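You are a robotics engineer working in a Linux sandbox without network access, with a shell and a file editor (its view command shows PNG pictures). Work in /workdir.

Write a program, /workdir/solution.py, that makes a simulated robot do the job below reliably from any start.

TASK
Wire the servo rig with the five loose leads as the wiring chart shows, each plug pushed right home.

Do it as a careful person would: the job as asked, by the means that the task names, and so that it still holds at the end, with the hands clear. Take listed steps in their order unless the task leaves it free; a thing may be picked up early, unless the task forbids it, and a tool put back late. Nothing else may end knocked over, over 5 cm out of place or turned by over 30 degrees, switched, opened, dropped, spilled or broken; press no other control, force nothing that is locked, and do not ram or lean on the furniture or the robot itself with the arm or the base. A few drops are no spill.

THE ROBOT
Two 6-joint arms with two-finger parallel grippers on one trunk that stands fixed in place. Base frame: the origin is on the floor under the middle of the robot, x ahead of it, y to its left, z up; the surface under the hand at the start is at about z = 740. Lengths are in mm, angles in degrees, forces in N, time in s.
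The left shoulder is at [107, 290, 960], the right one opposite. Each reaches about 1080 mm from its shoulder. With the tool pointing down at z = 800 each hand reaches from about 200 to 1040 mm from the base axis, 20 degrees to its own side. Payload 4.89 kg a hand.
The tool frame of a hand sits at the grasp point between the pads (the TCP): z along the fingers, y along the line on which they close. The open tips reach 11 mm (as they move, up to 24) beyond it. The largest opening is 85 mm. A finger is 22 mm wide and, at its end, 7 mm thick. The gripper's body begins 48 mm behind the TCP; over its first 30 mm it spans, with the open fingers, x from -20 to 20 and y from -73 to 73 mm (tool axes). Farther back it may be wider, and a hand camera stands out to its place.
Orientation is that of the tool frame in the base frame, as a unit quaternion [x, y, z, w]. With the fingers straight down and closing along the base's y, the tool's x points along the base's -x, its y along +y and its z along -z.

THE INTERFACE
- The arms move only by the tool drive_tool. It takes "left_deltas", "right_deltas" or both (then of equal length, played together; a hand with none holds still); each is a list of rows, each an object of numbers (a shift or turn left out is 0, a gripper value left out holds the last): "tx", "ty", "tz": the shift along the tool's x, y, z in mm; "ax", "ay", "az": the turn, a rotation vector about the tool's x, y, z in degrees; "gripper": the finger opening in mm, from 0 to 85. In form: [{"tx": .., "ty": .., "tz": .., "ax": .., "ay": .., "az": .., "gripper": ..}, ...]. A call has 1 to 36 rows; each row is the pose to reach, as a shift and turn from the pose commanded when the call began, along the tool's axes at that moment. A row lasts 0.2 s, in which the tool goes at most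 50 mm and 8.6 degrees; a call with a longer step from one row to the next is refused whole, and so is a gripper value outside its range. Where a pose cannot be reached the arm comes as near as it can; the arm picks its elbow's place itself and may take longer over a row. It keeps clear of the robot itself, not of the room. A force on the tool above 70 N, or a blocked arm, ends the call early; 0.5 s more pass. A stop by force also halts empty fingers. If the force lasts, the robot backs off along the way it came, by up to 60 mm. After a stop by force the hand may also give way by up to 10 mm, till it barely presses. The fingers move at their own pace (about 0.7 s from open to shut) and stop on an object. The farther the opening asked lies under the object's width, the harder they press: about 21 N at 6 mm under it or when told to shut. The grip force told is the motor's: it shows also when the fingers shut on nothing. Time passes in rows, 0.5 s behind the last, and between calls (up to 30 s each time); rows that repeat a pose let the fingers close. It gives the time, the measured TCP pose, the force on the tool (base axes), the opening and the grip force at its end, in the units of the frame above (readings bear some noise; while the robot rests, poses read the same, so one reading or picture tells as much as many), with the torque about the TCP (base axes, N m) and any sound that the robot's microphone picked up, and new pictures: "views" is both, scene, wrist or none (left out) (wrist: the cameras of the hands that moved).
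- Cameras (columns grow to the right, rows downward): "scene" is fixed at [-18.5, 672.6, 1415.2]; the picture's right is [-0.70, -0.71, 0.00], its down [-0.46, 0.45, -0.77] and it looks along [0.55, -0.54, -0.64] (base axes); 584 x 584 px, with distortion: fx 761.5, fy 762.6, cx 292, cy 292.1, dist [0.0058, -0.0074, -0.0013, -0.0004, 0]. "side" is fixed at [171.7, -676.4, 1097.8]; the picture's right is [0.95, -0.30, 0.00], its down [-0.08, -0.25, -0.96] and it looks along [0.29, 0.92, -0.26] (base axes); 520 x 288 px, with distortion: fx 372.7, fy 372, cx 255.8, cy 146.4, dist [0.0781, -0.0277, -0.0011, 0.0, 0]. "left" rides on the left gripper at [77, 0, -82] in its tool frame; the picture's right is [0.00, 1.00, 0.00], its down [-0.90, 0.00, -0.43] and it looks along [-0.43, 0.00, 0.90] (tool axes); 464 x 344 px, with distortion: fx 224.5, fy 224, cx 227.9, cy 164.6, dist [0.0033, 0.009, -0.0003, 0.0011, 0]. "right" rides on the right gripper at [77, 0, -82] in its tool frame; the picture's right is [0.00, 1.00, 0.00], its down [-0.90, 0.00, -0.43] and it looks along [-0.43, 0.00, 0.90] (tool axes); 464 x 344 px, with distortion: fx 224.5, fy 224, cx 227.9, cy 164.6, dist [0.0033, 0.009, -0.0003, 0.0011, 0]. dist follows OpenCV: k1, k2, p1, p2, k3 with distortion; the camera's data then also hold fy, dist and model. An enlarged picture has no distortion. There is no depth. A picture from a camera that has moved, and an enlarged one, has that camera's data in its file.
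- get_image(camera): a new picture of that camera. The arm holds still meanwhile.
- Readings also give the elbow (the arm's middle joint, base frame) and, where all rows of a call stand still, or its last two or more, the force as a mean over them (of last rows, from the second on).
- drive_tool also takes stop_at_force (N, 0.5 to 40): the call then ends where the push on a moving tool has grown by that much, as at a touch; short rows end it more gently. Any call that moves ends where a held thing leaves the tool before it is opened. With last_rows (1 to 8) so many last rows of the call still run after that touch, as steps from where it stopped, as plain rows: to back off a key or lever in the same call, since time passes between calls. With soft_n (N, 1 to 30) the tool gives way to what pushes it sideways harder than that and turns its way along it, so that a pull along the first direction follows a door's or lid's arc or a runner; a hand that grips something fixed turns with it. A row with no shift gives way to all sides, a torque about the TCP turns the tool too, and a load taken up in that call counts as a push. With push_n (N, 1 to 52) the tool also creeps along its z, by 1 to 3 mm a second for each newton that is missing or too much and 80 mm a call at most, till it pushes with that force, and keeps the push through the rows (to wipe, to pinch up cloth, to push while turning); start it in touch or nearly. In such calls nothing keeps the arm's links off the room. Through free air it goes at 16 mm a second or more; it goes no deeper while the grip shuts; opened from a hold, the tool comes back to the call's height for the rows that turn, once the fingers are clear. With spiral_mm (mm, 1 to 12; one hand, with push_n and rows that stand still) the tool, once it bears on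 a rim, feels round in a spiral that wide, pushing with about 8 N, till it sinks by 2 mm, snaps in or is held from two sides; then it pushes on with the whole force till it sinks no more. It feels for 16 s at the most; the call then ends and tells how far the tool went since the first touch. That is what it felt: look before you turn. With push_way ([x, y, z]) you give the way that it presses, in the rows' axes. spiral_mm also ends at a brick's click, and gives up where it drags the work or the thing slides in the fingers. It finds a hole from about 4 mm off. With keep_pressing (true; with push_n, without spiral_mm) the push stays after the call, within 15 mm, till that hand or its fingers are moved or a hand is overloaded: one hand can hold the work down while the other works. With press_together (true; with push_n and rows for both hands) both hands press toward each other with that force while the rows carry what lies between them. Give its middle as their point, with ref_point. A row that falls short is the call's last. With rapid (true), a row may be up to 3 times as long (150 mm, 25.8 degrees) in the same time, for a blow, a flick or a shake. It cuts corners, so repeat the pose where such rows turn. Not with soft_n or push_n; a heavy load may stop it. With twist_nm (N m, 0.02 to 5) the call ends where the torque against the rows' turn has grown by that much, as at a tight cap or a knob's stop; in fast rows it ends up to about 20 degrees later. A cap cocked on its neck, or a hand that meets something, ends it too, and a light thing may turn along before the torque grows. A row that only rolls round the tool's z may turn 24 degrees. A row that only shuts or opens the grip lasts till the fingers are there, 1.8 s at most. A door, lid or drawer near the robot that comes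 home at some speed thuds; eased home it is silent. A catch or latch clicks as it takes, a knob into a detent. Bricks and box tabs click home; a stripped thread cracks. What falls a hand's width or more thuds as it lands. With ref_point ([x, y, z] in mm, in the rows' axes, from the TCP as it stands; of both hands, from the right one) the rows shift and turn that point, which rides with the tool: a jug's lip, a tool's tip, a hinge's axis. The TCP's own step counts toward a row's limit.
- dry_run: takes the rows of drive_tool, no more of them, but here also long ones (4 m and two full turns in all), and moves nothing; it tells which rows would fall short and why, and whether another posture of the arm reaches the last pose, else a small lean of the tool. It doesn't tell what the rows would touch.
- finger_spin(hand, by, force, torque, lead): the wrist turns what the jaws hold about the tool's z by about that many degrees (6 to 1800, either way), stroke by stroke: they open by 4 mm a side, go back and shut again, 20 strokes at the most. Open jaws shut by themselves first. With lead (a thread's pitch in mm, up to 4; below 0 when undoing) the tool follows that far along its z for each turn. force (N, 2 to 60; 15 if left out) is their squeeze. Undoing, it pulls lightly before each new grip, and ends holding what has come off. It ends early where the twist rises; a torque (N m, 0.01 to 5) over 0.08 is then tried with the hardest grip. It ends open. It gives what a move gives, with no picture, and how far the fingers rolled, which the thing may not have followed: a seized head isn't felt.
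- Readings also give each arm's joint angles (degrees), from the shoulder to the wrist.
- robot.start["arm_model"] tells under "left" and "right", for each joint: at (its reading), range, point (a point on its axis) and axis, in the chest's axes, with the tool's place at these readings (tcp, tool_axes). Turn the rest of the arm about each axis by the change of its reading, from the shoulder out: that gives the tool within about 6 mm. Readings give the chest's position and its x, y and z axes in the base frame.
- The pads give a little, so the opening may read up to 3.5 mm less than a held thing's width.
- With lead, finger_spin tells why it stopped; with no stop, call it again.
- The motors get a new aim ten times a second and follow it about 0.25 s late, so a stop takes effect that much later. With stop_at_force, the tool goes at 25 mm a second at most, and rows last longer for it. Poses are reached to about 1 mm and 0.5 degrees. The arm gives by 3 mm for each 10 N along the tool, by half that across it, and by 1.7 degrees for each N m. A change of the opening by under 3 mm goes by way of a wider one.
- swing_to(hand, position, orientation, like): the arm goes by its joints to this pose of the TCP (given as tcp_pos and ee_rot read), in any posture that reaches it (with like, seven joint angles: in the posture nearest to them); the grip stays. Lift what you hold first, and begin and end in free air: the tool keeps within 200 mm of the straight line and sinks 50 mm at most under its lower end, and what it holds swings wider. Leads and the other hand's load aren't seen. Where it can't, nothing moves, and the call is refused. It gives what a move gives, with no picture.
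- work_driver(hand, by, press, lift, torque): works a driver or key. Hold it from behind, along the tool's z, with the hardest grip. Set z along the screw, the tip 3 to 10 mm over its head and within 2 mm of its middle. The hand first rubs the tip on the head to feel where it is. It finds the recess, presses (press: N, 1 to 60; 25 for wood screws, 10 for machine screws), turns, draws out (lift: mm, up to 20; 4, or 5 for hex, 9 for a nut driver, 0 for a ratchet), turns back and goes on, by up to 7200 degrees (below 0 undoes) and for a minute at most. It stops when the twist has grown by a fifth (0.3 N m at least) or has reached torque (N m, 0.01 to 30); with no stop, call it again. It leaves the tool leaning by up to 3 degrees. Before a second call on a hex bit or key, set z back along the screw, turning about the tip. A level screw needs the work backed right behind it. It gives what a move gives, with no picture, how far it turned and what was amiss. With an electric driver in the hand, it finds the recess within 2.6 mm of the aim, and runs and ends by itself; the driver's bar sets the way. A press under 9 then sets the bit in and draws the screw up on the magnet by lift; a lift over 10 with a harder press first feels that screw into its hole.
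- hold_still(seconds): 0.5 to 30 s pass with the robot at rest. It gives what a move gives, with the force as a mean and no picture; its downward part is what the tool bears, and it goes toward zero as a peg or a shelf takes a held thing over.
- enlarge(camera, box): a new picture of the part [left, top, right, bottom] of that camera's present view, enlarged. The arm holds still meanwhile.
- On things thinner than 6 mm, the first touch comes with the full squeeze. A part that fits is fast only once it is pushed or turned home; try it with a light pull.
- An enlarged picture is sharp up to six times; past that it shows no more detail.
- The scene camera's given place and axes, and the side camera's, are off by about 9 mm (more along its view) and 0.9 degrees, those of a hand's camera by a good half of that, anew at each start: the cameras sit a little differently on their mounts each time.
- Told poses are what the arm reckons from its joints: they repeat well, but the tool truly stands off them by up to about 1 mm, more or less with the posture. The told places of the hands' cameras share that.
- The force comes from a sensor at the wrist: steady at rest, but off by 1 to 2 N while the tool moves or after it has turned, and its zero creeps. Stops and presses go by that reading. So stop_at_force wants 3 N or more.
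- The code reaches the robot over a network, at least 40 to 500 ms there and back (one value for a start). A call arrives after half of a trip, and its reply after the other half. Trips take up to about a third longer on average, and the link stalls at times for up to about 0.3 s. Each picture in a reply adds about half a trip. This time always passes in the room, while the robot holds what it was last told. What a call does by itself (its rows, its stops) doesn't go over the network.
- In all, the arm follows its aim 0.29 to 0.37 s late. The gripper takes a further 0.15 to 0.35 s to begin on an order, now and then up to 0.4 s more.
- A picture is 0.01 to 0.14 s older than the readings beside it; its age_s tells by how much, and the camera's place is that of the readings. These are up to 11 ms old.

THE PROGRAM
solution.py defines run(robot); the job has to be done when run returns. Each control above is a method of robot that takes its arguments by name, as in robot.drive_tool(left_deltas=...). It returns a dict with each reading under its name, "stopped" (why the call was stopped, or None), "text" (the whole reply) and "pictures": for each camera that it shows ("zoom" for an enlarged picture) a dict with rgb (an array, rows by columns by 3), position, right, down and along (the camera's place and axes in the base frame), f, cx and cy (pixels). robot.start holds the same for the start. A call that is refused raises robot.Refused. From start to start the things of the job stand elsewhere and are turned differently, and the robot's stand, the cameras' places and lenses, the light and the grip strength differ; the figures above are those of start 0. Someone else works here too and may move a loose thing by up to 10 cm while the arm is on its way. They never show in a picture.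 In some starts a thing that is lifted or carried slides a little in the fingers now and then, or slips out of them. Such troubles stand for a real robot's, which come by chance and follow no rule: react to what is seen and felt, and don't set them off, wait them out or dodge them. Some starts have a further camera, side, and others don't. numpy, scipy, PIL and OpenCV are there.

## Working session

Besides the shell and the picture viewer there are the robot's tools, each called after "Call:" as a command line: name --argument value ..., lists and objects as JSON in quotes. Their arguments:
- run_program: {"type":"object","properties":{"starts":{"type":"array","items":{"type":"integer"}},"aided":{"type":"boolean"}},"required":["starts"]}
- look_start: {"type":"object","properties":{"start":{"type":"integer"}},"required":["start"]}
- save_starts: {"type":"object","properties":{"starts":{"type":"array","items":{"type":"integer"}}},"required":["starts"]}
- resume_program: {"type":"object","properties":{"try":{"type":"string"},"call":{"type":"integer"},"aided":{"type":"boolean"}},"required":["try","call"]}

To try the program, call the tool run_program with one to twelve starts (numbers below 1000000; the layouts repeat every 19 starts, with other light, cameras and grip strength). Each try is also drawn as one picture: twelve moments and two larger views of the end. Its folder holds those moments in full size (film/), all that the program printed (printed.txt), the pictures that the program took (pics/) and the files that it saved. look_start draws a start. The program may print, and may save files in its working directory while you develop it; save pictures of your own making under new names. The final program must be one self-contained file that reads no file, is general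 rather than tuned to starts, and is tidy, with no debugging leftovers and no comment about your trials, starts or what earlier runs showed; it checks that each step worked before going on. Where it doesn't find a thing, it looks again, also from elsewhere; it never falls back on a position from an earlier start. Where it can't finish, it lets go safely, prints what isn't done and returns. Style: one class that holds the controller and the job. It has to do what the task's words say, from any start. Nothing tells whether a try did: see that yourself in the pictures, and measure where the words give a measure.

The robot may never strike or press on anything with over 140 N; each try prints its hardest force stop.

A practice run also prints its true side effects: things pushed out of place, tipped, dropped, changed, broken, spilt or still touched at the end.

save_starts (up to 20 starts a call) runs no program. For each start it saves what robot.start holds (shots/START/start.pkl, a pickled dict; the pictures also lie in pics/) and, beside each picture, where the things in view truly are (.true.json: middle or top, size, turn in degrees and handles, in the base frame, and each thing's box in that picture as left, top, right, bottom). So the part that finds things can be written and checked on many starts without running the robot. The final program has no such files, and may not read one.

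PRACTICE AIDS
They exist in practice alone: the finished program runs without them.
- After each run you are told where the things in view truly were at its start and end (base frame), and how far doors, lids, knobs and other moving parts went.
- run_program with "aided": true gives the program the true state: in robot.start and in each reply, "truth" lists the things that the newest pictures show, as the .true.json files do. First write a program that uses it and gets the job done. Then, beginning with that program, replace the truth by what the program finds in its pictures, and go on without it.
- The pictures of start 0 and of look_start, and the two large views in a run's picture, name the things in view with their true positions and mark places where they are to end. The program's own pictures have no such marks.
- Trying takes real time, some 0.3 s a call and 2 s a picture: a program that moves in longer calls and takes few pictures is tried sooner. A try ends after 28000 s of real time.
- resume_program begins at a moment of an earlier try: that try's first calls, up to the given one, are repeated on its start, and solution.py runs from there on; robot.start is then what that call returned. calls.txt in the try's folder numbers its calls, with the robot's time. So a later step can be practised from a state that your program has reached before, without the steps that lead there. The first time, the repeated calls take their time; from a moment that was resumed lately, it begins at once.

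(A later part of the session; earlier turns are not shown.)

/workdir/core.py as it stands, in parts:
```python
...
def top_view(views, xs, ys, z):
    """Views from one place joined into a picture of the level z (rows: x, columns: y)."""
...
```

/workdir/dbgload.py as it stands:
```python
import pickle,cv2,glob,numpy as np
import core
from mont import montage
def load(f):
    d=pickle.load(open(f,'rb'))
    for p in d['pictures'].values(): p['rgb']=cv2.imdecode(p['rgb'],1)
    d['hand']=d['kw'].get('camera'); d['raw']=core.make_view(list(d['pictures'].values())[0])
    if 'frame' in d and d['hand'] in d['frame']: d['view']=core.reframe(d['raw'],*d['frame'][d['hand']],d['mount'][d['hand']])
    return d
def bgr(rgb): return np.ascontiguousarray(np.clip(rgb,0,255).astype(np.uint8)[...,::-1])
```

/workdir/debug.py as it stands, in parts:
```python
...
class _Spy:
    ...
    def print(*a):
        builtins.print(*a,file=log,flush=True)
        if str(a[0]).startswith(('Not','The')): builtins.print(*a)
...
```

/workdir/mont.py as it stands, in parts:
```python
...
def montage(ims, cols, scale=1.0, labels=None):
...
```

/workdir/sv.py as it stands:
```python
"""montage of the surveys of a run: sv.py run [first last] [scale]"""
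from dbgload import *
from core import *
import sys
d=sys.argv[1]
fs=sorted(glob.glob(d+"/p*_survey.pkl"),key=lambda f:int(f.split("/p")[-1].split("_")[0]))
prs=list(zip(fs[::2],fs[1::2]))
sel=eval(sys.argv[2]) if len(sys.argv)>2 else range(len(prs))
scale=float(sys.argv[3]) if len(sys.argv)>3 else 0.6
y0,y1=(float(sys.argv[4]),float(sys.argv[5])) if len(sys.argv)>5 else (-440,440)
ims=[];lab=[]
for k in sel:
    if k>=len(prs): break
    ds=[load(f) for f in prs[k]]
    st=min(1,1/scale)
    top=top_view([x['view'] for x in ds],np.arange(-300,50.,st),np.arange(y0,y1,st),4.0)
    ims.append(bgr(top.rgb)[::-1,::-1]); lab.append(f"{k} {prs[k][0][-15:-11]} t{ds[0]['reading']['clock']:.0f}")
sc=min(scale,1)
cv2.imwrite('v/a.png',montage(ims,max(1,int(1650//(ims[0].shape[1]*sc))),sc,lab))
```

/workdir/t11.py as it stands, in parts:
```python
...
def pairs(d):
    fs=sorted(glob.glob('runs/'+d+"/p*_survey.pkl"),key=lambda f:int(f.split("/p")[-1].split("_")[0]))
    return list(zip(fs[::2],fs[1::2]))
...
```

Call:
run_program --starts '[1,2,3,4,6,7,8,9,10,12,14,16]' --aided true

```text
start 1: the program ran to its end; ended at 570 s after 301 calls; force stops 0; side effects: none; picture: runs/018_start1/film.png
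truly, at the start (base frame, mm): yellow lead middle [323.0, 111.0, 743.0]; yellow plug middle [439.0, 144.0, 747.0], turned -101.0 degrees; yellow plug middle [418.0, 36.0, 747.0], turned -101.0 degrees; red lead middle [277.0, 214.0, 743.0]; red plug middle [360.0, 270.0, 747.0], turned -76.0 degrees; red plug middle [376.0, 202.0, 747.0], turned -76.0 degrees; blue lead middle [279.0, -88.0, 743.0]; blue plug middle [366.0, -39.0, 747.0], turned -78.0 degrees; blue plug middle [375.0, -104.0, 747.0], turned -78.0 degrees; blue lead middle [290.0, -180.0, 743.0]; blue plug middle [389.0, -175.0, 747.0], turned -105.0 degrees; blue plug middle [368.0, -240.0, 747.0], turned -109.0 degrees; blue lead middle [392.0, -258.0, 743.0]; blue plug middle [477.0, -197.0, 747.0], turned -105.0 degrees; blue plug middle [459.0, -265.0, 747.0], turned -105.0 degrees; rig stop button middle [548.0, 285.0, 813.0], slid to -0.0 (shut 0.0, open 5.0)
truly, at the end (base frame, mm): yellow lead middle [399.0, 183.0, 754.0]; yellow plug middle [497.0, 285.0, 770.0], turned -90.0 degrees; yellow plug middle [497.0, 80.0, 770.0], turned -90.0 degrees; red lead middle [409.0, 111.0, 758.0]; red plug middle [497.0, 185.0, 770.0], turned -90.0 degrees; red plug middle [497.0, 35.0, 770.0], turned -90.0 degrees; blue lead middle [405.0, -63.0, 754.0]; blue plug middle [496.0, -10.0, 769.0], turned -90.0 degrees; blue plug middle [496.0, -116.0, 770.0], turned -90.0 degrees; blue lead middle [405.0, -194.0, 755.0]; blue plug middle [496.0, -154.0, 770.0], turned -90.0 degrees; blue plug middle [496.0, -236.0, 770.0], turned -90.0 degrees; blue lead middle [426.0, -356.0, 756.0]; blue plug middle [496.0, -274.0, 770.0], turned -90.0 degrees; blue plug middle [496.0, -356.0, 770.0], turned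 -90.0 degrees; rig stop button middle [548.0, 285.0, 813.0], slid to -0.0 (shut 0.0, open 5.0)
truly, parts that move: rig stop button slides from 0 (shut) to 5 (open) mm: -0 at the start, -0 to -0 on the way, -0 at the end
The rig is wired as the chart shows.

start 2: the program ran to its end; ended at 704 s after 346 calls; force stops 0; side effects: none; picture: runs/018_start2/film.png
truly, at the start (base frame, mm): yellow lead middle [456.0, 338.0, 743.0]; yellow plug middle [572.0, 370.0, 747.0], turned -102.0 degrees; yellow plug middle [550.0, 262.0, 747.0], turned -102.0 degrees; red lead middle [408.0, 384.0, 744.0]; red plug middle [496.0, 432.0, 747.0], turned -82.0 degrees; red plug middle [505.0, 363.0, 747.0], turned -81.0 degrees; blue lead middle [475.0, 139.0, 743.0]; blue plug middle [574.0, 148.0, 747.0], turned -105.0 degrees; blue plug middle [556.0, 81.0, 747.0], turned -105.0 degrees; blue lead middle [427.0, -69.0, 743.0]; blue plug middle [512.0, -18.0, 747.0], turned -80.0 degrees; blue plug middle [524.0, -87.0, 747.0], turned -80.0 degrees; blue lead middle [490.0, -83.0, 744.0]; blue plug middle [578.0, -36.0, 747.0], turned -82.0 degrees; blue plug middle [586.0, -105.0, 747.0], turned -82.0 degrees; rig stop button middle [648.0, 435.0, 813.0], slid to -0.0 (shut 0.0, open 5.0)
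truly, at the end (base frame, mm): yellow lead middle [499.0, 333.0, 754.0]; yellow plug middle [597.0, 435.0, 770.0], turned -90.0 degrees; yellow plug middle [597.0, 230.0, 770.0], turned -90.0 degrees; red lead middle [509.0, 260.0, 758.0]; red plug middle [597.0, 335.0, 770.0], turned -90.0 degrees; red plug middle [597.0, 185.0, 770.0], turned -90.0 degrees; blue lead middle [506.0, 87.0, 756.0]; blue plug middle [596.0, 140.0, 770.0], turned -90.0 degrees; blue plug middle [596.0, 34.0, 770.0], turned -90.0 degrees; blue lead middle [505.0, -45.0, 756.0]; blue plug middle [596.0, -4.0, 770.0], turned -90.0 degrees; blue plug middle [596.0, -86.0, 770.0], turned -90.0 degrees; blue lead middle [505.0, -164.0, 756.0]; blue plug middle [596.0, -124.0, 770.0], turned -90.0 degrees; blue plug middle [596.0, -206.0, 770.0], turned -90.0 degrees; rig stop button middle [648.0, 435.0, 813.0], slid to -0.0 (shut 0.0, open 5.0)
truly, parts that move: rig stop button slides from 0 (shut) to 5 (open) mm: -0 at the start, -0 to -0 on the way, -0 at the end
The rig is wired as the chart shows.

start 3: the program ran to its end; ended at 565 s after 349 calls; force stops 0; side effects: none; picture: runs/018_start3/film.png
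truly, at the start (base frame, mm): yellow lead middle [354.0, 120.0, 743.0]; yellow plug middle [468.0, 160.0, 747.0], turned -98.0 degrees; yellow plug middle [453.0, 51.0, 747.0], turned -98.0 degrees; red lead middle [433.0, 308.0, 743.0]; red plug middle [533.0, 307.0, 747.0], turned -110.0 degrees; red plug middle [509.0, 242.0, 747.0], turned -110.0 degrees; blue lead middle [413.0, -70.0, 743.0]; blue plug middle [481.0, 3.0, 747.0], turned -63.0 degrees; blue plug middle [512.0, -60.0, 747.0], turned -63.0 degrees; blue lead middle [295.0, -141.0, 743.0]; blue plug middle [384.0, -97.0, 747.0], turned -85.0 degrees; blue plug middle [391.0, -167.0, 747.0], turned -85.0 degrees; blue lead middle [361.0, -263.0, 743.0]; blue plug middle [461.0, -259.0, 747.0], turned -108.0 degrees; blue plug middle [439.0, -326.0, 747.0], turned -108.0 degrees; rig stop button middle [598.0, 335.0, 813.0], slid to -0.0 (shut 0.0, open 5.0)
truly, at the end (base frame, mm): yellow lead middle [449.0, 234.0, 754.0]; yellow plug middle [547.0, 335.0, 770.0], turned -90.0 degrees; yellow plug middle [547.0, 130.0, 770.0], turned -90.0 degrees; red lead middle [460.0, 162.0, 754.0]; red plug middle [547.0, 235.0, 770.0], turned -90.0 degrees; red plug middle [547.0, 85.0, 769.0], turned -90.0 degrees; blue lead middle [456.0, -13.0, 756.0]; blue plug middle [546.0, 40.0, 770.0], turned -90.0 degrees; blue plug middle [546.0, -66.0, 770.0], turned -90.0 degrees; blue lead middle [455.0, -145.0, 756.0]; blue plug middle [546.0, -104.0, 770.0], turned -90.0 degrees; blue plug middle [546.0, -186.0, 770.0], turned -90.0 degrees; blue lead middle [455.0, -266.0, 756.0]; blue plug middle [546.0, -224.0, 770.0], turned -90.0 degrees; blue plug middle [546.0, -306.0, 770.0], turned -90.0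 degrees; rig stop button middle [598.0, 335.0, 813.0], slid to -0.0 (shut 0.0, open 5.0)
truly, parts that move: rig stop button slides from 0 (shut) to 5 (open) mm: -0 at the start, -0 to -0 on the way, -0 at the end
The rig is wired as the chart shows.

start 4: the program ran to its end; ended at 572 s after 337 calls; force stops 0; side effects: none; picture: runs/018_start4/film.png
truly, at the start (base frame, mm): yellow lead middle [295.0, 164.0, 743.0]; yellow plug middle [415.0, 150.0, 747.0], turned -124.0 degrees; yellow plug middle [354.0, 58.0, 747.0], turned -124.0 degrees; red lead middle [267.0, 296.0, 743.0]; red plug middle [362.0, 327.0, 747.0], turned -92.0 degrees; red plug middle [360.0, 258.0, 747.0], turned -92.0 degrees; blue lead middle [356.0, -36.0, 743.0]; blue plug middle [451.0, -6.0, 747.0], turned -93.0 degrees; blue plug middle [447.0, -76.0, 747.0], turned -93.0 degrees; blue lead middle [370.0, -168.0, 743.0]; blue plug middle [459.0, -124.0, 747.0], turned -84.0 degrees; blue plug middle [466.0, -193.0, 747.0], turned -84.0 degrees; blue lead middle [282.0, -298.0, 743.0]; blue plug middle [352.0, -227.0, 747.0], turned -65.0 degrees; blue plug middle [382.0, -291.0, 747.0], turned -65.0 degrees; rig stop button middle [548.0, 335.0, 813.0], slid to -0.0 (shut 0.0, open 5.0)
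truly, at the end (base frame, mm): yellow lead middle [407.0, 212.0, 756.0]; yellow plug middle [497.0, 335.0, 770.0], turned -90.0 degrees; yellow plug middle [497.0, 130.0, 770.0], turned -90.0 degrees; red lead middle [411.0, 170.0, 755.0]; red plug middle [497.0, 235.0, 770.0], turned -90.0 degrees; red plug middle [497.0, 85.0, 770.0], turned -90.0 degrees; blue lead middle [406.0, -13.0, 756.0]; blue plug middle [496.0, 40.0, 770.0], turned -90.0 degrees; blue plug middle [496.0, -66.0, 770.0], turned -90.0 degrees; blue lead middle [405.0, -138.0, 756.0]; blue plug middle [496.0, -104.0, 770.0], turned -90.0 degrees; blue plug middle [496.0, -186.0, 770.0], turned -90.0 degrees; blue lead middle [405.0, -265.0, 756.0]; blue plug middle [496.0, -224.0, 770.0], turned -90.0 degrees; blue plug middle [496.0, -306.0, 770.0], turned -90.0 degrees; rig stop button middle [548.0, 335.0, 813.0], slid to -0.0 (shut 0.0, open 5.0)
truly, parts that move: rig stop button slides from 0 (shut) to 5 (open) mm: -0 at the start, -0 to -0 on the way, -0 at the end
The rig is wired as the chart shows.

start 6: the program ran to its end; ended at 470 s after 297 calls; force stops 0; side effects: none; picture: runs/018_start6/film.png
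truly, at the start (base frame, mm): yellow lead middle [462.0, 197.0, 743.0]; yellow plug middle [576.0, 239.0, 747.0], turned -97.0 degrees; yellow plug middle [563.0, 130.0, 747.0], turned -97.0 degrees; red lead middle [428.0, 397.0, 743.0]; red plug middle [526.0, 379.0, 747.0], turned -121.0 degrees; red plug middle [490.0, 318.0, 747.0], turned -121.0 degrees; blue lead middle [446.0, 39.0, 743.0]; blue plug middle [538.0, 77.0, 747.0], turned -88.0 degrees; blue plug middle [540.0, 7.0, 747.0], turned -88.0 degrees; blue lead middle [385.0, -53.0, 743.0]; blue plug middle [481.0, -78.0, 747.0], turned -126.0 degrees; blue plug middle [441.0, -135.0, 747.0], turned -126.0 degrees; blue lead middle [449.0, -269.0, 743.0]; blue plug middle [539.0, -227.0, 747.0], turned -85.0 degrees; blue plug middle [545.0, -296.0, 747.0], turned -85.0 degrees; rig stop button middle [648.0, 385.0, 813.0], slid to -0.0 (shut 0.0, open 5.0)
truly, at the end (base frame, mm): yellow lead middle [499.0, 281.0, 754.0]; yellow plug middle [597.0, 385.0, 770.0], turned -90.0 degrees; yellow plug middle [597.0, 180.0, 770.0], turned -90.0 degrees; red lead middle [509.0, 210.0, 758.0]; red plug middle [597.0, 285.0, 770.0], turned -90.0 degrees; red plug middle [597.0, 135.0, 770.0], turned -90.0 degrees; blue lead middle [506.0, 37.0, 756.0]; blue plug middle [596.0, 90.0, 770.0], turned -90.0 degrees; blue plug middle [596.0, -16.0, 770.0], turned -90.0 degrees; blue lead middle [505.0, -95.0, 756.0]; blue plug middle [596.0, -54.0, 770.0], turned -90.0 degrees; blue plug middle [596.0, -136.0, 770.0], turned -90.0 degrees; blue lead middle [505.0, -215.0, 756.0]; blue plug middle [596.0, -174.0, 770.0], turned -90.0 degrees; blue plug middle [596.0, -256.0, 770.0], turned -90.0 degrees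; rig stop button middle [648.0, 385.0, 813.0], slid to -0.0 (shut 0.0, open 5.0)
truly, parts that move: rig stop button slides from 0 (shut) to 5 (open) mm: -0 at the start, -0 to -0 on the way, -0 at the end
The rig is wired as the chart shows.

start 7: the program ran to its end; ended at 603 s after 296 calls; force stops 0; side effects: none; picture: runs/018_start7/film.png
truly, at the start (base frame, mm): yellow lead middle [397.0, 89.0, 743.0]; yellow plug middle [455.0, 195.0, 747.0], turned -56.0 degrees; yellow plug middle [517.0, 104.0, 747.0], turned -56.0 degrees; red lead middle [405.0, 351.0, 743.0]; red plug middle [505.0, 349.0, 747.0], turned -111.0 degrees; red plug middle [480.0, 284.0, 747.0], turned -111.0 degrees; blue lead middle [479.0, 9.0, 743.0]; blue plug middle [573.0, 43.0, 747.0], turned -91.0 degrees; blue plug middle [572.0, -27.0, 747.0], turned -91.0 degrees; blue lead middle [364.0, -177.0, 743.0]; blue plug middle [422.0, -97.0, 747.0], turned -57.0 degrees; blue plug middle [461.0, -156.0, 747.0], turned -57.0 degrees; blue lead middle [456.0, -304.0, 743.0]; blue plug middle [554.0, -288.0, 747.0], turned -101.0 degrees; blue plug middle [540.0, -357.0, 747.0], turned -101.0 degrees; rig stop button middle [648.0, 335.0, 813.0], slid to -0.0 (shut 0.0, open 5.0)
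truly, at the end (base frame, mm): yellow lead middle [499.0, 231.0, 754.0]; yellow plug middle [597.0, 335.0, 770.0], turned -90.0 degrees; yellow plug middle [597.0, 130.0, 770.0], turned -90.0 degrees; red lead middle [509.0, 160.0, 758.0]; red plug middle [597.0, 235.0, 770.0], turned -90.0 degrees; red plug middle [597.0, 85.0, 770.0], turned -90.0 degrees; blue lead middle [506.0, -13.0, 756.0]; blue plug middle [596.0, 40.0, 770.0], turned -90.0 degrees; blue plug middle [596.0, -66.0, 770.0], turned -90.0 degrees; blue lead middle [504.0, -145.0, 755.0]; blue plug middle [596.0, -104.0, 770.0], turned -90.0 degrees; blue plug middle [596.0, -186.0, 769.0], turned -90.0 degrees; blue lead middle [505.0, -265.0, 756.0]; blue plug middle [596.0, -224.0, 770.0], turned -90.0 degrees; blue plug middle [596.0, -306.0, 770.0], turned -90.0 degrees; rig stop button middle [648.0, 335.0, 813.0], slid to -0.0 (shut 0.0, open 5.0)
truly, parts that move: rig stop button slides from 0 (shut) to 5 (open) mm: -0 at the start, -0 to -0 on the way, -0 at the end
The rig is wired as the chart shows.

start 8: the program ran to its end; ended at 617 s after 333 calls; force stops 0; side effects: none; picture: runs/018_start8/film.png
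truly, at the start (base frame, mm): yellow lead middle [427.0, 145.0, 743.0]; yellow plug middle [524.0, 146.0, 747.0], turned -99.0 degrees; yellow plug middle [506.0, 38.0, 747.0], turned -99.0 degrees; red lead middle [428.0, 392.0, 743.0]; red plug middle [524.0, 365.0, 747.0], turned -126.0 degrees; red plug middle [483.0, 309.0, 747.0], turned -126.0 degrees; blue lead middle [331.0, 36.0, 743.0]; blue plug middle [402.0, 106.0, 747.0], turned -66.0 degrees; blue plug middle [430.0, 42.0, 747.0], turned -66.0 degrees; blue lead middle [426.0, -43.0, 743.0]; blue plug middle [522.0, -16.0, 747.0], turned -95.0 degrees; blue plug middle [516.0, -86.0, 747.0], turned -95.0 degrees; blue lead middle [408.0, -243.0, 743.0]; blue plug middle [488.0, -184.0, 747.0], turned -74.0 degrees; blue plug middle [507.0, -251.0, 747.0], turned -74.0 degrees; rig stop button middle [598.0, 385.0, 813.0], slid to -0.0 (shut 0.0, open 5.0)
truly, at the end (base frame, mm): yellow lead middle [455.0, 301.0, 755.0]; yellow plug middle [547.0, 385.0, 770.0], turned -90.0 degrees; yellow plug middle [547.0, 180.0, 770.0], turned -90.0 degrees; red lead middle [460.0, 211.0, 755.0]; red plug middle [547.0, 285.0, 770.0], turned -90.0 degrees; red plug middle [547.0, 135.0, 770.0], turned -90.0 degrees; blue lead middle [456.0, 37.0, 756.0]; blue plug middle [546.0, 90.0, 770.0], turned -90.0 degrees; blue plug middle [546.0, -16.0, 770.0], turned -90.0 degrees; blue lead middle [455.0, -92.0, 755.0]; blue plug middle [546.0, -54.0, 770.0], turned -90.0 degrees; blue plug middle [546.0, -136.0, 770.0], turned -90.0 degrees; blue lead middle [455.0, -215.0, 756.0]; blue plug middle [546.0, -174.0, 770.0], turned -90.0 degrees; blue plug middle [546.0, -256.0, 770.0], turned -90.0 degrees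; rig stop button middle [598.0, 385.0, 813.0], slid to -0.0 (shut 0.0, open 5.0)
truly, parts that move: rig stop button slides from 0 (shut) to 5 (open) mm: -0 at the start, -0 to -0 on the way, -0 at the end
The rig is wired as the chart shows.

start 9: the program ran to its end; ended at 850 s after 404 calls; force stops 1, the hardest at 70 N; side effects: none; picture: runs/018_start9/film.png
truly, at the start (base frame, mm): yellow lead middle [353.0, 166.0, 743.0]; yellow plug middle [463.0, 224.0, 747.0], turned -89.0 degrees; yellow plug middle [458.0, 114.0, 747.0], turned -86.0 degrees; red lead middle [371.0, 315.0, 743.0]; red plug middle [446.0, 381.0, 747.0], turned -69.0 degrees; red plug middle [471.0, 315.0, 747.0], turned -69.0 degrees; blue lead middle [339.0, 94.0, 745.0]; blue plug middle [421.0, 59.0, 747.0], turned -138.0 degrees; blue plug middle [400.0, 11.0, 747.0], turned -129.0 degrees; blue lead middle [302.0, -74.0, 743.0]; blue plug middle [401.0, -80.0, 747.0], turned -114.0 degrees; blue plug middle [372.0, -144.0, 747.0], turned -114.0 degrees; blue lead middle [307.0, -209.0, 743.0]; blue plug middle [405.0, -230.0, 747.0], turned -123.0 degrees; blue plug middle [366.0, -289.0, 747.0], turned -123.0 degrees; rig stop button middle [548.0, 385.0, 813.0], slid to -0.0 (shut 0.0, open 5.0)
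truly, at the end (base frame, mm): yellow lead middle [399.0, 285.0, 755.0]; yellow plug middle [497.0, 385.0, 771.0], turned -90.0 degrees; yellow plug middle [497.0, 180.0, 770.0], turned -90.0 degrees; red lead middle [409.0, 210.0, 758.0]; red plug middle [497.0, 285.0, 770.0], turned -90.0 degrees; red plug middle [497.0, 135.0, 769.0], turned -90.0 degrees; blue lead middle [406.0, 37.0, 756.0]; blue plug middle [496.0, 90.0, 770.0], turned -90.0 degrees; blue plug middle [496.0, -16.0, 770.0], turned -90.0 degrees; blue lead middle [405.0, -95.0, 756.0]; blue plug middle [496.0, -54.0, 770.0], turned -90.0 degrees; blue plug middle [496.0, -136.0, 770.0], turned -90.0 degrees; blue lead middle [405.0, -215.0, 756.0]; blue plug middle [496.0, -174.0, 770.0], turned -90.0 degrees; blue plug middle [496.0, -256.0, 770.0], turned -90.0 degrees; rig stop button middle [548.0, 385.0, 813.0], slid to -0.0 (shut 0.0, open 5.0)
truly, parts that move: rig stop button slides from 0 (shut) to 5 (open) mm: -0 at the start, -0 to -0 on the way, -0 at the end
The rig is wired as the chart shows.

start 10: the program ran to its end; ended at 895 s after 454 calls; force stops 0; side effects: none; picture: runs/018_start10/film.png
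truly, at the start (base frame, mm): yellow lead middle [462.0, 91.0, 748.0]; yellow plug middle [526.0, 191.0, 747.0], turned -59.0 degrees; yellow plug middle [582.0, 96.0, 747.0], turned -59.0 degrees; red lead middle [399.0, 359.0, 743.0]; red plug middle [494.0, 389.0, 747.0], turned -93.0 degrees; red plug middle [491.0, 319.0, 747.0], turned -93.0 degrees; blue lead middle [363.0, 101.0, 743.0]; blue plug middle [447.0, 154.0, 747.0], turned -78.0 degrees; blue plug middle [461.0, 86.0, 747.0], turned -78.0 degrees; blue lead middle [444.0, -148.0, 743.0]; blue plug middle [520.0, -84.0, 747.0], turned -71.0 degrees; blue plug middle [543.0, -150.0, 747.0], turned -71.0 degrees; blue lead middle [449.0, -295.0, 743.0]; blue plug middle [506.0, -214.0, 747.0], turned -56.0 degrees; blue plug middle [546.0, -272.0, 747.0], turned -56.0 degrees; rig stop button middle [648.0, 385.0, 813.0], slid to -0.0 (shut 0.0, open 5.0)
truly, at the end (base frame, mm): yellow lead middle [539.0, 259.0, 760.0]; yellow plug middle [597.0, 385.0, 770.0], turned -90.0 degrees; yellow plug middle [597.0, 180.0, 770.0], turned -91.0 degrees; red lead middle [510.0, 211.0, 756.0]; red plug middle [597.0, 285.0, 770.0], turned -90.0 degrees; red plug middle [597.0, 135.0, 770.0], turned -90.0 degrees; blue lead middle [506.0, 38.0, 755.0]; blue plug middle [596.0, 90.0, 770.0], turned -90.0 degrees; blue plug middle [596.0, -16.0, 770.0], turned -90.0 degrees; blue lead middle [505.0, -95.0, 756.0]; blue plug middle [596.0, -54.0, 770.0], turned -90.0 degrees; blue plug middle [596.0, -136.0, 770.0], turned -90.0 degrees; blue lead middle [505.0, -215.0, 755.0]; blue plug middle [596.0, -174.0, 769.0], turned -90.0 degrees; blue plug middle [596.0, -256.0, 770.0], turned -90.0 degrees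; rig stop button middle [648.0, 385.0, 813.0], slid to -0.0 (shut 0.0, open 5.0)
truly, parts that move: rig stop button slides from 0 (shut) to 5 (open) mm: -0 at the start, -0 to -0 on the way, -0 at the end
The rig is wired as the chart shows.

start 12: the program ran to its end; ended at 688 s after 379 calls; force stops 0; side effects: none; picture: runs/018_start12/film.png
truly, at the start (base frame, mm): yellow lead middle [299.0, 125.0, 744.0]; yellow plug middle [418.0, 149.0, 747.0], turned -106.0 degrees; yellow plug middle [389.0, 43.0, 747.0], turned -106.0 degrees; red lead middle [351.0, 197.0, 743.0]; red plug middle [414.0, 274.0, 747.0], turned -60.0 degrees; red plug middle [449.0, 213.0, 747.0], turned -60.0 degrees; blue lead middle [289.0, -45.0, 743.0]; blue plug middle [378.0, -1.0, 747.0], turned -85.0 degrees; blue plug middle [385.0, -71.0, 747.0], turned -85.0 degrees; blue lead middle [286.0, -221.0, 744.0]; blue plug middle [376.0, -179.0, 747.0], turned -86.0 degrees; blue plug middle [382.0, -249.0, 747.0], turned -86.0 degrees; blue lead middle [327.0, -255.0, 743.0]; blue plug middle [418.0, -216.0, 747.0], turned -87.0 degrees; blue plug middle [422.0, -285.0, 747.0], turned -87.0 degrees; pliers middle [789.0, -377.0, 748.0], turned -12.0 degrees
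truly, at the end (base frame, mm): yellow lead middle [399.0, 182.0, 754.0]; yellow plug middle [497.0, 285.0, 770.0], turned -90.0 degrees; yellow plug middle [497.0, 80.0, 770.0], turned -90.0 degrees; red lead middle [409.0, 111.0, 758.0]; red plug middle [497.0, 185.0, 770.0], turned -90.0 degrees; red plug middle [497.0, 35.0, 770.0], turned -90.0 degrees; blue lead middle [406.0, -63.0, 756.0]; blue plug middle [496.0, -10.0, 770.0], turned -90.0 degrees; blue plug middle [496.0, -116.0, 770.0], turned -90.0 degrees; blue lead middle [405.0, -312.0, 755.0]; blue plug middle [496.0, -274.0, 770.0], turned -90.0 degrees; blue plug middle [496.0, -356.0, 770.0], turned -90.0 degrees; blue lead middle [405.0, -192.0, 756.0]; blue plug middle [496.0, -154.0, 770.0], turned -90.0 degrees; blue plug middle [496.0, -236.0, 770.0], turned -90.0 degrees; rig stop button middle [548.0, 285.0, 813.0], slid to -0.0 (shut 0.0, open 5.0)
truly, parts that move: rig stop button slides from 0 (shut) to 5 (open) mm: -0 at the start, -0 to -0 on the way, -0 at the end
The rig is wired as the chart shows.

start 14: the program ran to its end; ended at 565 s after 295 calls; force stops 0; side effects: none; picture: runs/018_start14/film.png
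truly, at the start (base frame, mm): yellow lead middle [466.0, 113.0, 743.0]; yellow plug middle [556.0, 194.0, 747.0], turned -75.0 degrees; yellow plug middle [584.0, 88.0, 747.0], turned -75.0 degrees; red lead middle [422.0, 293.0, 743.0]; red plug middle [519.0, 316.0, 747.0], turned -98.0 degrees; red plug middle [510.0, 246.0, 747.0], turned -98.0 degrees; blue lead middle [382.0, -55.0, 743.0]; blue plug middle [479.0, -32.0, 747.0], turned -97.0 degrees; blue plug middle [470.0, -102.0, 747.0], turned -97.0 degrees; blue lead middle [461.0, -228.0, 743.0]; blue plug middle [551.0, -193.0, 747.0], turned -85.0 degrees; blue plug middle [557.0, -263.0, 747.0], turned -85.0 degrees; blue lead middle [327.0, -332.0, 743.0]; blue plug middle [400.0, -264.0, 747.0], turned -68.0 degrees; blue plug middle [426.0, -328.0, 747.0], turned -68.0 degrees; rig stop button middle [648.0, 285.0, 813.0], slid to -0.0 (shut 0.0, open 5.0)
truly, at the end (base frame, mm): yellow lead middle [499.0, 181.0, 754.0]; yellow plug middle [597.0, 285.0, 770.0], turned -90.0 degrees; yellow plug middle [597.0, 80.0, 770.0], turned -90.0 degrees; red lead middle [509.0, 110.0, 758.0]; red plug middle [597.0, 185.0, 770.0], turned -90.0 degrees; red plug middle [597.0, 35.0, 770.0], turned -90.0 degrees; blue lead middle [506.0, -62.0, 756.0]; blue plug middle [596.0, -10.0, 770.0], turned -90.0 degrees; blue plug middle [596.0, -116.0, 770.0], turned -90.0 degrees; blue lead middle [505.0, -188.0, 756.0]; blue plug middle [596.0, -154.0, 770.0], turned -90.0 degrees; blue plug middle [596.0, -236.0, 770.0], turned -90.0 degrees; blue lead middle [505.0, -315.0, 756.0]; blue plug middle [596.0, -274.0, 770.0], turned -90.0 degrees; blue plug middle [596.0, -356.0, 770.0], turned -90.0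 degrees; rig stop button middle [648.0, 285.0, 813.0], slid to -0.0 (shut 0.0, open 5.0)
truly, parts that move: rig stop button slides from 0 (shut) to 5 (open) mm: -0 at the start, -0 to -0 on the way, -0 at the end
The rig is wired as the chart shows.

start 16: the program ran to its end; ended at 632 s after 347 calls; force stops 0; side effects: none; picture: runs/018_start16/film.png
truly, at the start (base frame, mm): yellow lead middle [348.0, 106.0, 744.0]; yellow plug middle [448.0, 182.0, 747.0], turned -85.0 degrees; yellow plug middle [458.0, 72.0, 747.0], turned -85.0 degrees; red lead middle [356.0, 362.0, 743.0]; red plug middle [449.0, 399.0, 747.0], turned -89.0 degrees; red plug middle [451.0, 329.0, 747.0], turned -89.0 degrees; blue lead middle [252.0, 128.0, 743.0]; blue plug middle [340.0, 174.0, 747.0], turned -83.0 degrees; blue plug middle [349.0, 105.0, 747.0], turned -83.0 degrees; blue lead middle [231.0, -103.0, 743.0]; blue plug middle [298.0, -30.0, 747.0], turned -63.0 degrees; blue plug middle [330.0, -93.0, 747.0], turned -63.0 degrees; blue lead middle [244.0, -221.0, 743.0]; blue plug middle [334.0, -179.0, 747.0], turned -85.0 degrees; blue plug middle [340.0, -248.0, 747.0], turned -85.0 degrees; rig stop button middle [548.0, 385.0, 813.0], slid to -0.0 (shut 0.0, open 5.0)
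truly, at the end (base frame, mm): yellow lead middle [400.0, 276.0, 754.0]; yellow plug middle [497.0, 385.0, 770.0], turned -90.0 degrees; yellow plug middle [497.0, 180.0, 770.0], turned -90.0 degrees; red lead middle [410.0, 210.0, 755.0]; red plug middle [497.0, 285.0, 770.0], turned -90.0 degrees; red plug middle [497.0, 135.0, 770.0], turned -90.0 degrees; blue lead middle [406.0, 37.0, 756.0]; blue plug middle [496.0, 90.0, 770.0], turned -90.0 degrees; blue plug middle [496.0, -16.0, 770.0], turned -90.0 degrees; blue lead middle [405.0, -95.0, 756.0]; blue plug middle [496.0, -54.0, 770.0], turned -90.0 degrees; blue plug middle [496.0, -136.0, 770.0], turned -90.0 degrees; blue lead middle [405.0, -215.0, 756.0]; blue plug middle [496.0, -174.0, 770.0], turned -90.0 degrees; blue plug middle [496.0, -256.0, 770.0], turned -90.0 degrees; rig stop button middle [548.0, 385.0, 813.0], slid to -0.0 (shut 0.0, open 5.0)
truly, parts that move: rig stop button slides from 0 (shut) to 5 (open) mm: -0 at the start, -0 to -0 on the way, -0 at the end
The rig is wired as the chart shows.
```

```bash
cd /workdir && cat > lg.py <<'E'
"""one line per run: steps and oddities"""
import sys,re,glob
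def short(g): return g.replace('CONTROLLER ','C').replace('SHOULDER ','S').replace('ELBOW ','E').replace('WRIST ','W').replace('BATTERY POWER','BAT').strip()
for d in sys.argv[1:]:
    out=[]
    for l in open(d+'/log.txt'):
        m=re.match(r'(\d+) ([A-Z ]+?) (>?) ?\[.*room (\S+) snag (\S+) ?(NOT FREE)?',l)
        if m:
            out.append(short(m[2])+m[3]+('(r%s)'%m[4] if float(m[4])<4 else '')+('(s%s)'%m[5] if float(m[5])>0 else '')+('!NF' if m[6] else '')); continue
        t=l.split()
        if t[0]=='slide' and not -1.0<float(t[1])<1.5: out.append('[slide %s]'%t[1])
        elif t[0]=='width' and not 15.5<float(t[1])<16.5: out.append('[w %s]'%t[1])
        elif t[0]=='check' and float(t[-1])>1.3: out.append('[chk %s %s]'%(short(' '.join(t[1:-1])),t[-1]))
        elif t[0] in('spiral','pull','roll','not','survey:','Not','The'): out.append('['+' '.join(t[:1 if t[0] in('pull','spiral') else 5])+']')
        elif t[0]=='hover':
            v=[float(x) for x in re.findall(r'-?\d+\.?\d*',l)]
            if max(map(abs,v[:2]))>4 or v[-1]<0.9: out.append('[hover %s %s %s]'%(v[0],v[1],v[-1]))
        elif t[0]=='down':
            v=[float(x) for x in re.findall(r'-?\d+\.?\d*',l)]
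            if v[2]>1.5: out.append('[down %s]'%v[2])
        elif t[0]=='push' and float(t[1])>0 and 'snap' not in l: out.append('[nosnap]')
    print(d.split('/')[-1],' '.join(out))
E
python3 lg.py runs/018_start*; grep -n -i "stop" runs/018_start9/calls.txt | grep -v stop_at | head
```

```text
018_start1 CPOWER> STOP CSTOP SIN CBUS BAT CPOWER [slide 1.9] WIN EOUT SOUT EIN [The rig is wired as]
018_start10 STOP> EIN SOUT EOUT WIN CSTOP CPOWER BAT STOP CSTOP>(s1.5) [chk CSTOP inf] CPOWER> [chk CPOWER inf] SIN CBUS(s5.5) CPOWER [nosnap] CSTOP(r2.5) [w 14.0] [survey: yellow margin 999 [65]] BAT> [chk BAT inf] CPOWER BAT [The rig is wired as]
018_start12 STOP> EIN> CBUS SIN SOUT EIN> WIN EOUT(s5.5) WIN> [chk WIN inf] EIN CSTOP WIN CPOWER BAT STOP [The rig is wired as]
018_start14 STOP> CBUS SIN SOUT EIN WIN EOUT CSTOP CPOWER BAT [slide -1.1] STOP [The rig is wired as]
018_start16 STOP> EOUT WIN EIN [survey: blue margin 22 [29,] SOUT CPOWER BAT CSTOP STOP CSTOP> [chk CSTOP inf] SIN CBUS [w 17.9] CBUS [w 17.3] CSTOP [The rig is wired as]
018_start2 CPOWER> EOUT> [survey: blue margin 15 [15,] EIN> BAT> STOP CSTOP SOUT EIN EOUT WIN CBUS SIN BAT CPOWER [The rig is wired as]
018_start3 CPOWER> BAT STOP CSTOP> CPOWER CSTOP EIN SOUT EOUT WIN SIN [survey: blue margin 24 [27,] SOUT> [chk SOUT inf] [survey: blue margin 25 [16,] CBUS [survey: blue margin 21 [16,] SOUT [The rig is wired as]
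018_start4 BAT> STOP BAT CPOWER(s5.5) SIN CSTOP(s1.5) CBUS EIN SOUT EOUT EIN> [chk EIN inf] WIN EIN [The rig is wired as]
018_start6 STOP> CSTOP CPOWER BAT STOP CBUS SIN SOUT EIN EOUT WIN [The rig is wired as]
018_start7 STOP> CBUS SIN EOUT WIN EIN SOUT CSTOP CPOWER BAT STOP [The rig is wired as]
018_start8 CPOWER> STOP> WIN EOUT EIN> CPOWER BAT [slide 1.5] SOUT EIN CSTOP STOP SIN [survey: blue margin 23 [25,] CBUS [The rig is wired as]
018_start9 CPOWER> SOUT EIN EOUT CBUS> WIN BAT STOP STOP> [hover 6.5 -0.1 1.0] STOP> [hover 4.9 0.3 1.0] [chk STOP inf] BAT> [chk BAT inf] CSTOP STOP SIN CBUS CPOWER [chk CPOWER 1.5] BAT [slide -1.1] [chk CPOWER 1.6] [The rig is wired as]
```

```bash
cd /workdir && grep -n -A22 "^[0-9]* STOP >" runs/018_start9/log.txt | head -70; grep -n "force\|stopp" runs/018_start9/calls.txt | grep -v "stop_at_force" | head -5; sed -n 205,235p runs/018_start9/calls.txt | cut -c1-220
```

```text
68:439 STOP > [-13. 335.   0.] grip 3 2.0 28 room 5.0 snag 0.0 
69-  hover [ 6.5 -0.1  0.   0.4  0. ] 1.0
70-  ranked [(12.5, 'STOP>'), (12.7, 'CONTROLLER STOP'), (13.6, 'CONTROLLER STOP>')]
71:458 STOP > [-13. 335.   0.] grip 3 2.0 28 room 5.0 snag 0.0 
72-  hover [4.9 0.3 0.  1.1 0. ] 1.0
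73-  down [ 0.5 -0.3 -0.2] [ 0.1 -0.3  0.5]
74-  width 16.1
75-  lay down at [-220.  112.    7.   12.    0.]
76-  check STOP inf
77-  ranked [(12.5, 'BATTERY POWER>'), (12.9, 'BATTERY POWER>'), (13.1, 'BATTERY POWER>')]
78-505 BATTERY POWER > [-13. 235.   0.] grip 3 2.0 28 room 5.0 snag 0.0 
79-  hover [ 0.6  0.1  0.  -0.   0. ] 1.0
80-  down [-0.2 -0.   0. ] [ 0.5 -0.2  0.1]
81-  width 16.1
82-  lay down at [-220.  314.    7.   45.    0.]
83-  check BATTERY POWER inf
84-  ranked [(5.8, 'CONTROLLER STOP'), (7.4, 'SHOULDER IN'), (7.7, 'CONTROLLER BUS')]
85-548 CONTROLLER STOP  [-82.  97.   2.] grip 3 2.0 28 room 30.2 snag 0.0 
86-  hover [ 0.   0.3  0.  -0.   0. ] 1.0
87-  down [ 0.1 -0.2  0.1] [-0.1 -0.6 -0.4]
88-  width 16.1
89-  slide 0.1 [-0.7 -0.3 -0.1]
90-  push -5.0 [-5.9 -0.6  0.2] [-5.7  1.   1.5] 
91-  push 6.5 [ 0.2 -0.9  0.2] [-19.4  -0.2   4.3] heard: snap
92-  check CONTROLLER STOP 0.8
93-  ranked [(6.6, 'STOP'), (9.0, 'BATTERY POWER>'), (9.1, 'BATTERY POWER>')]
205 451.1 s drive_tool
206 451.5 s enlarge
207 453.5 s drive_tool
208 455.1 s drive_tool
209 458.4 s drive_tool
210 458.9 s enlarge
211 459.5 s enlarge
212 471.8 s drive_tool
213 472.2 s enlarge
214 474.2 s drive_tool
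215 475.6 s drive_tool
216 478.0 s drive_tool
217 479.6 s drive_tool
218 482.6 s drive_tool
219 483.8 s drive_tool
220 485.2 s drive_tool
221 488.6 s drive_tool
222 490.2 s drive_tool
223 492.5 s drive_tool
224 494.6 s drive_tool
225 496.6 s drive_tool
226 499.2 s drive_tool
227 499.6 s enlarge
228 500.1 s enlarge
229 504.9 s drive_tool
230 505.3 s enlarge
231 518.3 s drive_tool
232 518.6 s enlarge
233 520.6 s drive_tool
234 522.0 s drive_tool
235 524.4 s drive_tool
```

```bash
cd /workdir && export OMP_NUM_THREADS=1 && python3 sv.py runs/018_start9 "range(0,20)" 0.46
```

```text
(no output)
```

View /workdir/v/a.png

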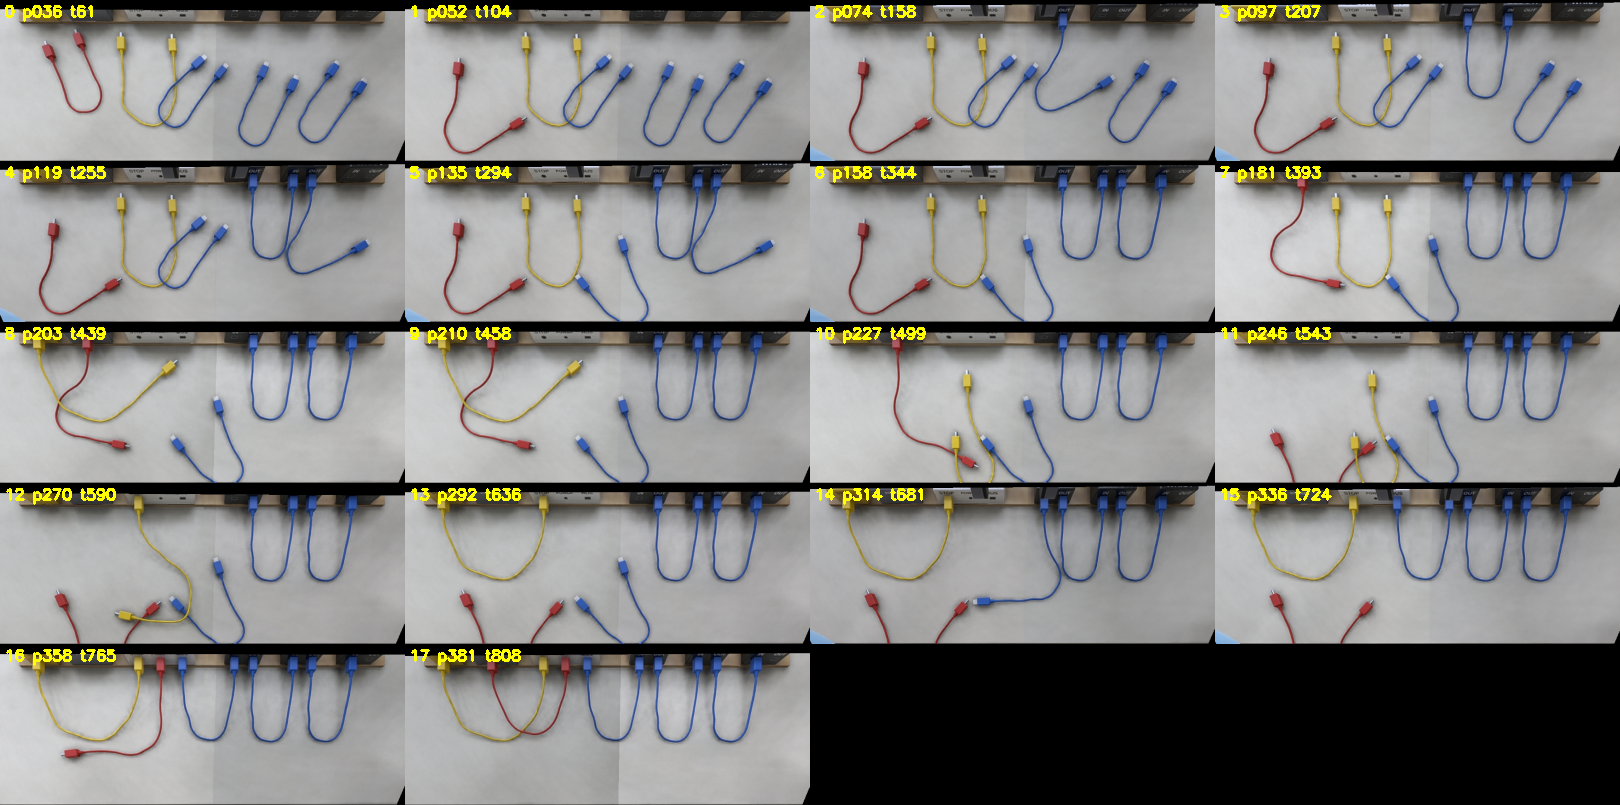

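```bash
cd /workdir && export OMP_NUM_THREADS=1 && cat > sv2.py <<'E'
"""montage of surveys from several runs: sv2.py scale run:list ..."""
from t11 import *
scale=float(sys.argv[1]); ims=[];lab=[]
for arg in sys.argv[2:]:
    d,r=arg.split(':'); pr=pairs(d)
    for k in eval(r):
        if k>=len(pr): break
        ds=[load(f) for f in pr[k]]
        top=top_view([x['view'] for x in ds],np.arange(-330,30.),np.arange(-440,460.),4.0)
        ims.append(bgr(top.rgb)[::-1,::-1]); lab.append(f"{d[4:]} {k} t{ds[0]['reading']['clock']:.0f}")
cv2.imwrite('v/a.png',montage(ims,int(1650//(900*scale)),scale,lab))
E
python3 sv2.py 0.45 "018_start3:[10,11,12,14]" "018_start4:[3,4,10,11]" "018_start12:[6,7,8,9]" "018_start16:[8,9,10,11,12,13,14,15]" "018_start1:[0,9,10,11]"
```

```text
(no output)
```

View /workdir/v/a.png

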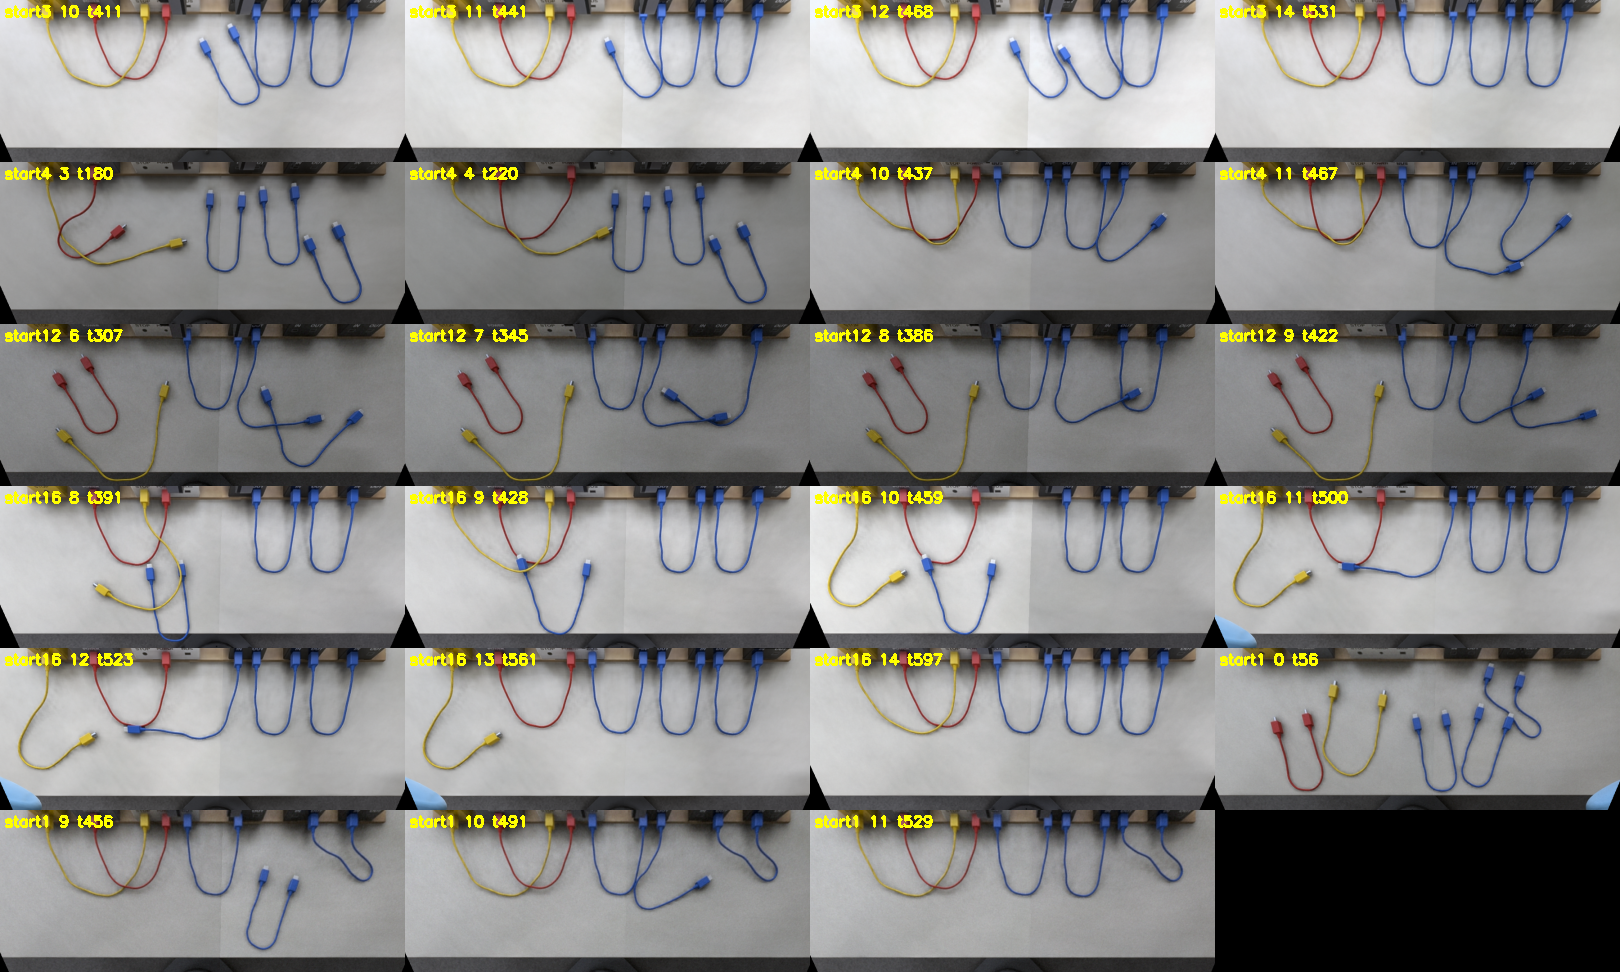

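```bash
cd /workdir && export OMP_NUM_THREADS=1 && python3 sv2.py 0.45 "018_start10:range(0,20)"; grep -A32 "^[0-9]* CONTROLLER BUS" runs/018_start10/log.txt | cut -c1-150
```

```text
602 CONTROLLER BUS  [-144.  163.   78.] grip 3 2.0 22 room 6.3 snag 5.5 
  hover [-1.  -0.4  0.   0.1  0. ] 1.0
  down [ 0.3  0.  -0.6] [-0.1 -0.4 -0.3]
  width 15.8
  slide 0.5 [ 1.4 -2.2  5.3]
  push -3.0 [-5.1 -0.2  0.2] [-6.7 -1.5  8.1] 
  push 6.5 [0.1 0.2 0.4] [-18.2  -2.6   8.6] heard: snap
  check CONTROLLER BUS 0.1
  ranked [(5.9, 'CONTROLLER POWER'), (6.1, 'CONTROLLER STOP'), (8.3, 'CONTROLLER POWER>')]
644 CONTROLLER POWER  [-52.   3. -67.] grip 3 2.0 28 room 4.5 snag 0.0 
  hover [-3.5 -2.   0.  11.6  0. ] 1.0
  down [ 0.1  0.1 -0.7] [ 0.3 -0.2  0.5]
  width 15.8
  slide 0.2 [-0.2 -0.1 -1. ]
  push -5.0 [-6.6  0.1  0.2] [-5.1 -0.1  0.4] 
  push 6.5 [-2.5  0.4 -0.3] [-28.8   3.4   6.3] 
  lay down at [-70. 159.   7. -23.   0.]
  ranked [(8.1, 'CONTROLLER STOP'), (12.6, 'CONTROLLER POWER')]
698 CONTROLLER STOP  [-143.  306.   55.] grip 3 5.2 22 room 2.5 snag 0.0 
  hover [-0.7  0.2  0.   0.1  0. ] 0.99
  down [ 0.4 -0.5  0.3] [ 0.2 -0.1  0.7]
  width 14.0
  slide 0.8 [0.3 0.1 0.7]
  push -5.0 [-5.4  0.5 -1.2] [-3.   1.   1.2] 
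  push 6.5 [ 1.6  0.2 -0.8] [-15.8   2.9   2.4] heard: snap
  check CONTROLLER STOP 0.2
survey: yellow margin 999 [65]
  ranked [(7.6, 'BATTERY POWER>'), (7.9, 'BATTERY POWER>'), (9.1, 'BATTERY POWER>')]
739 BATTERY POWER > [-13. 235.   0.] grip 3 2.0 28 room 5.0 snag 0.0 
  hover [0.8 0.1 0.  0.2 0. ] 1.0
  down [0.1 0.  0.3] [ 0.1 -0.2  0.2]
  width 15.8
  lay down at [-195.  226.    7.   23.    0.]
```

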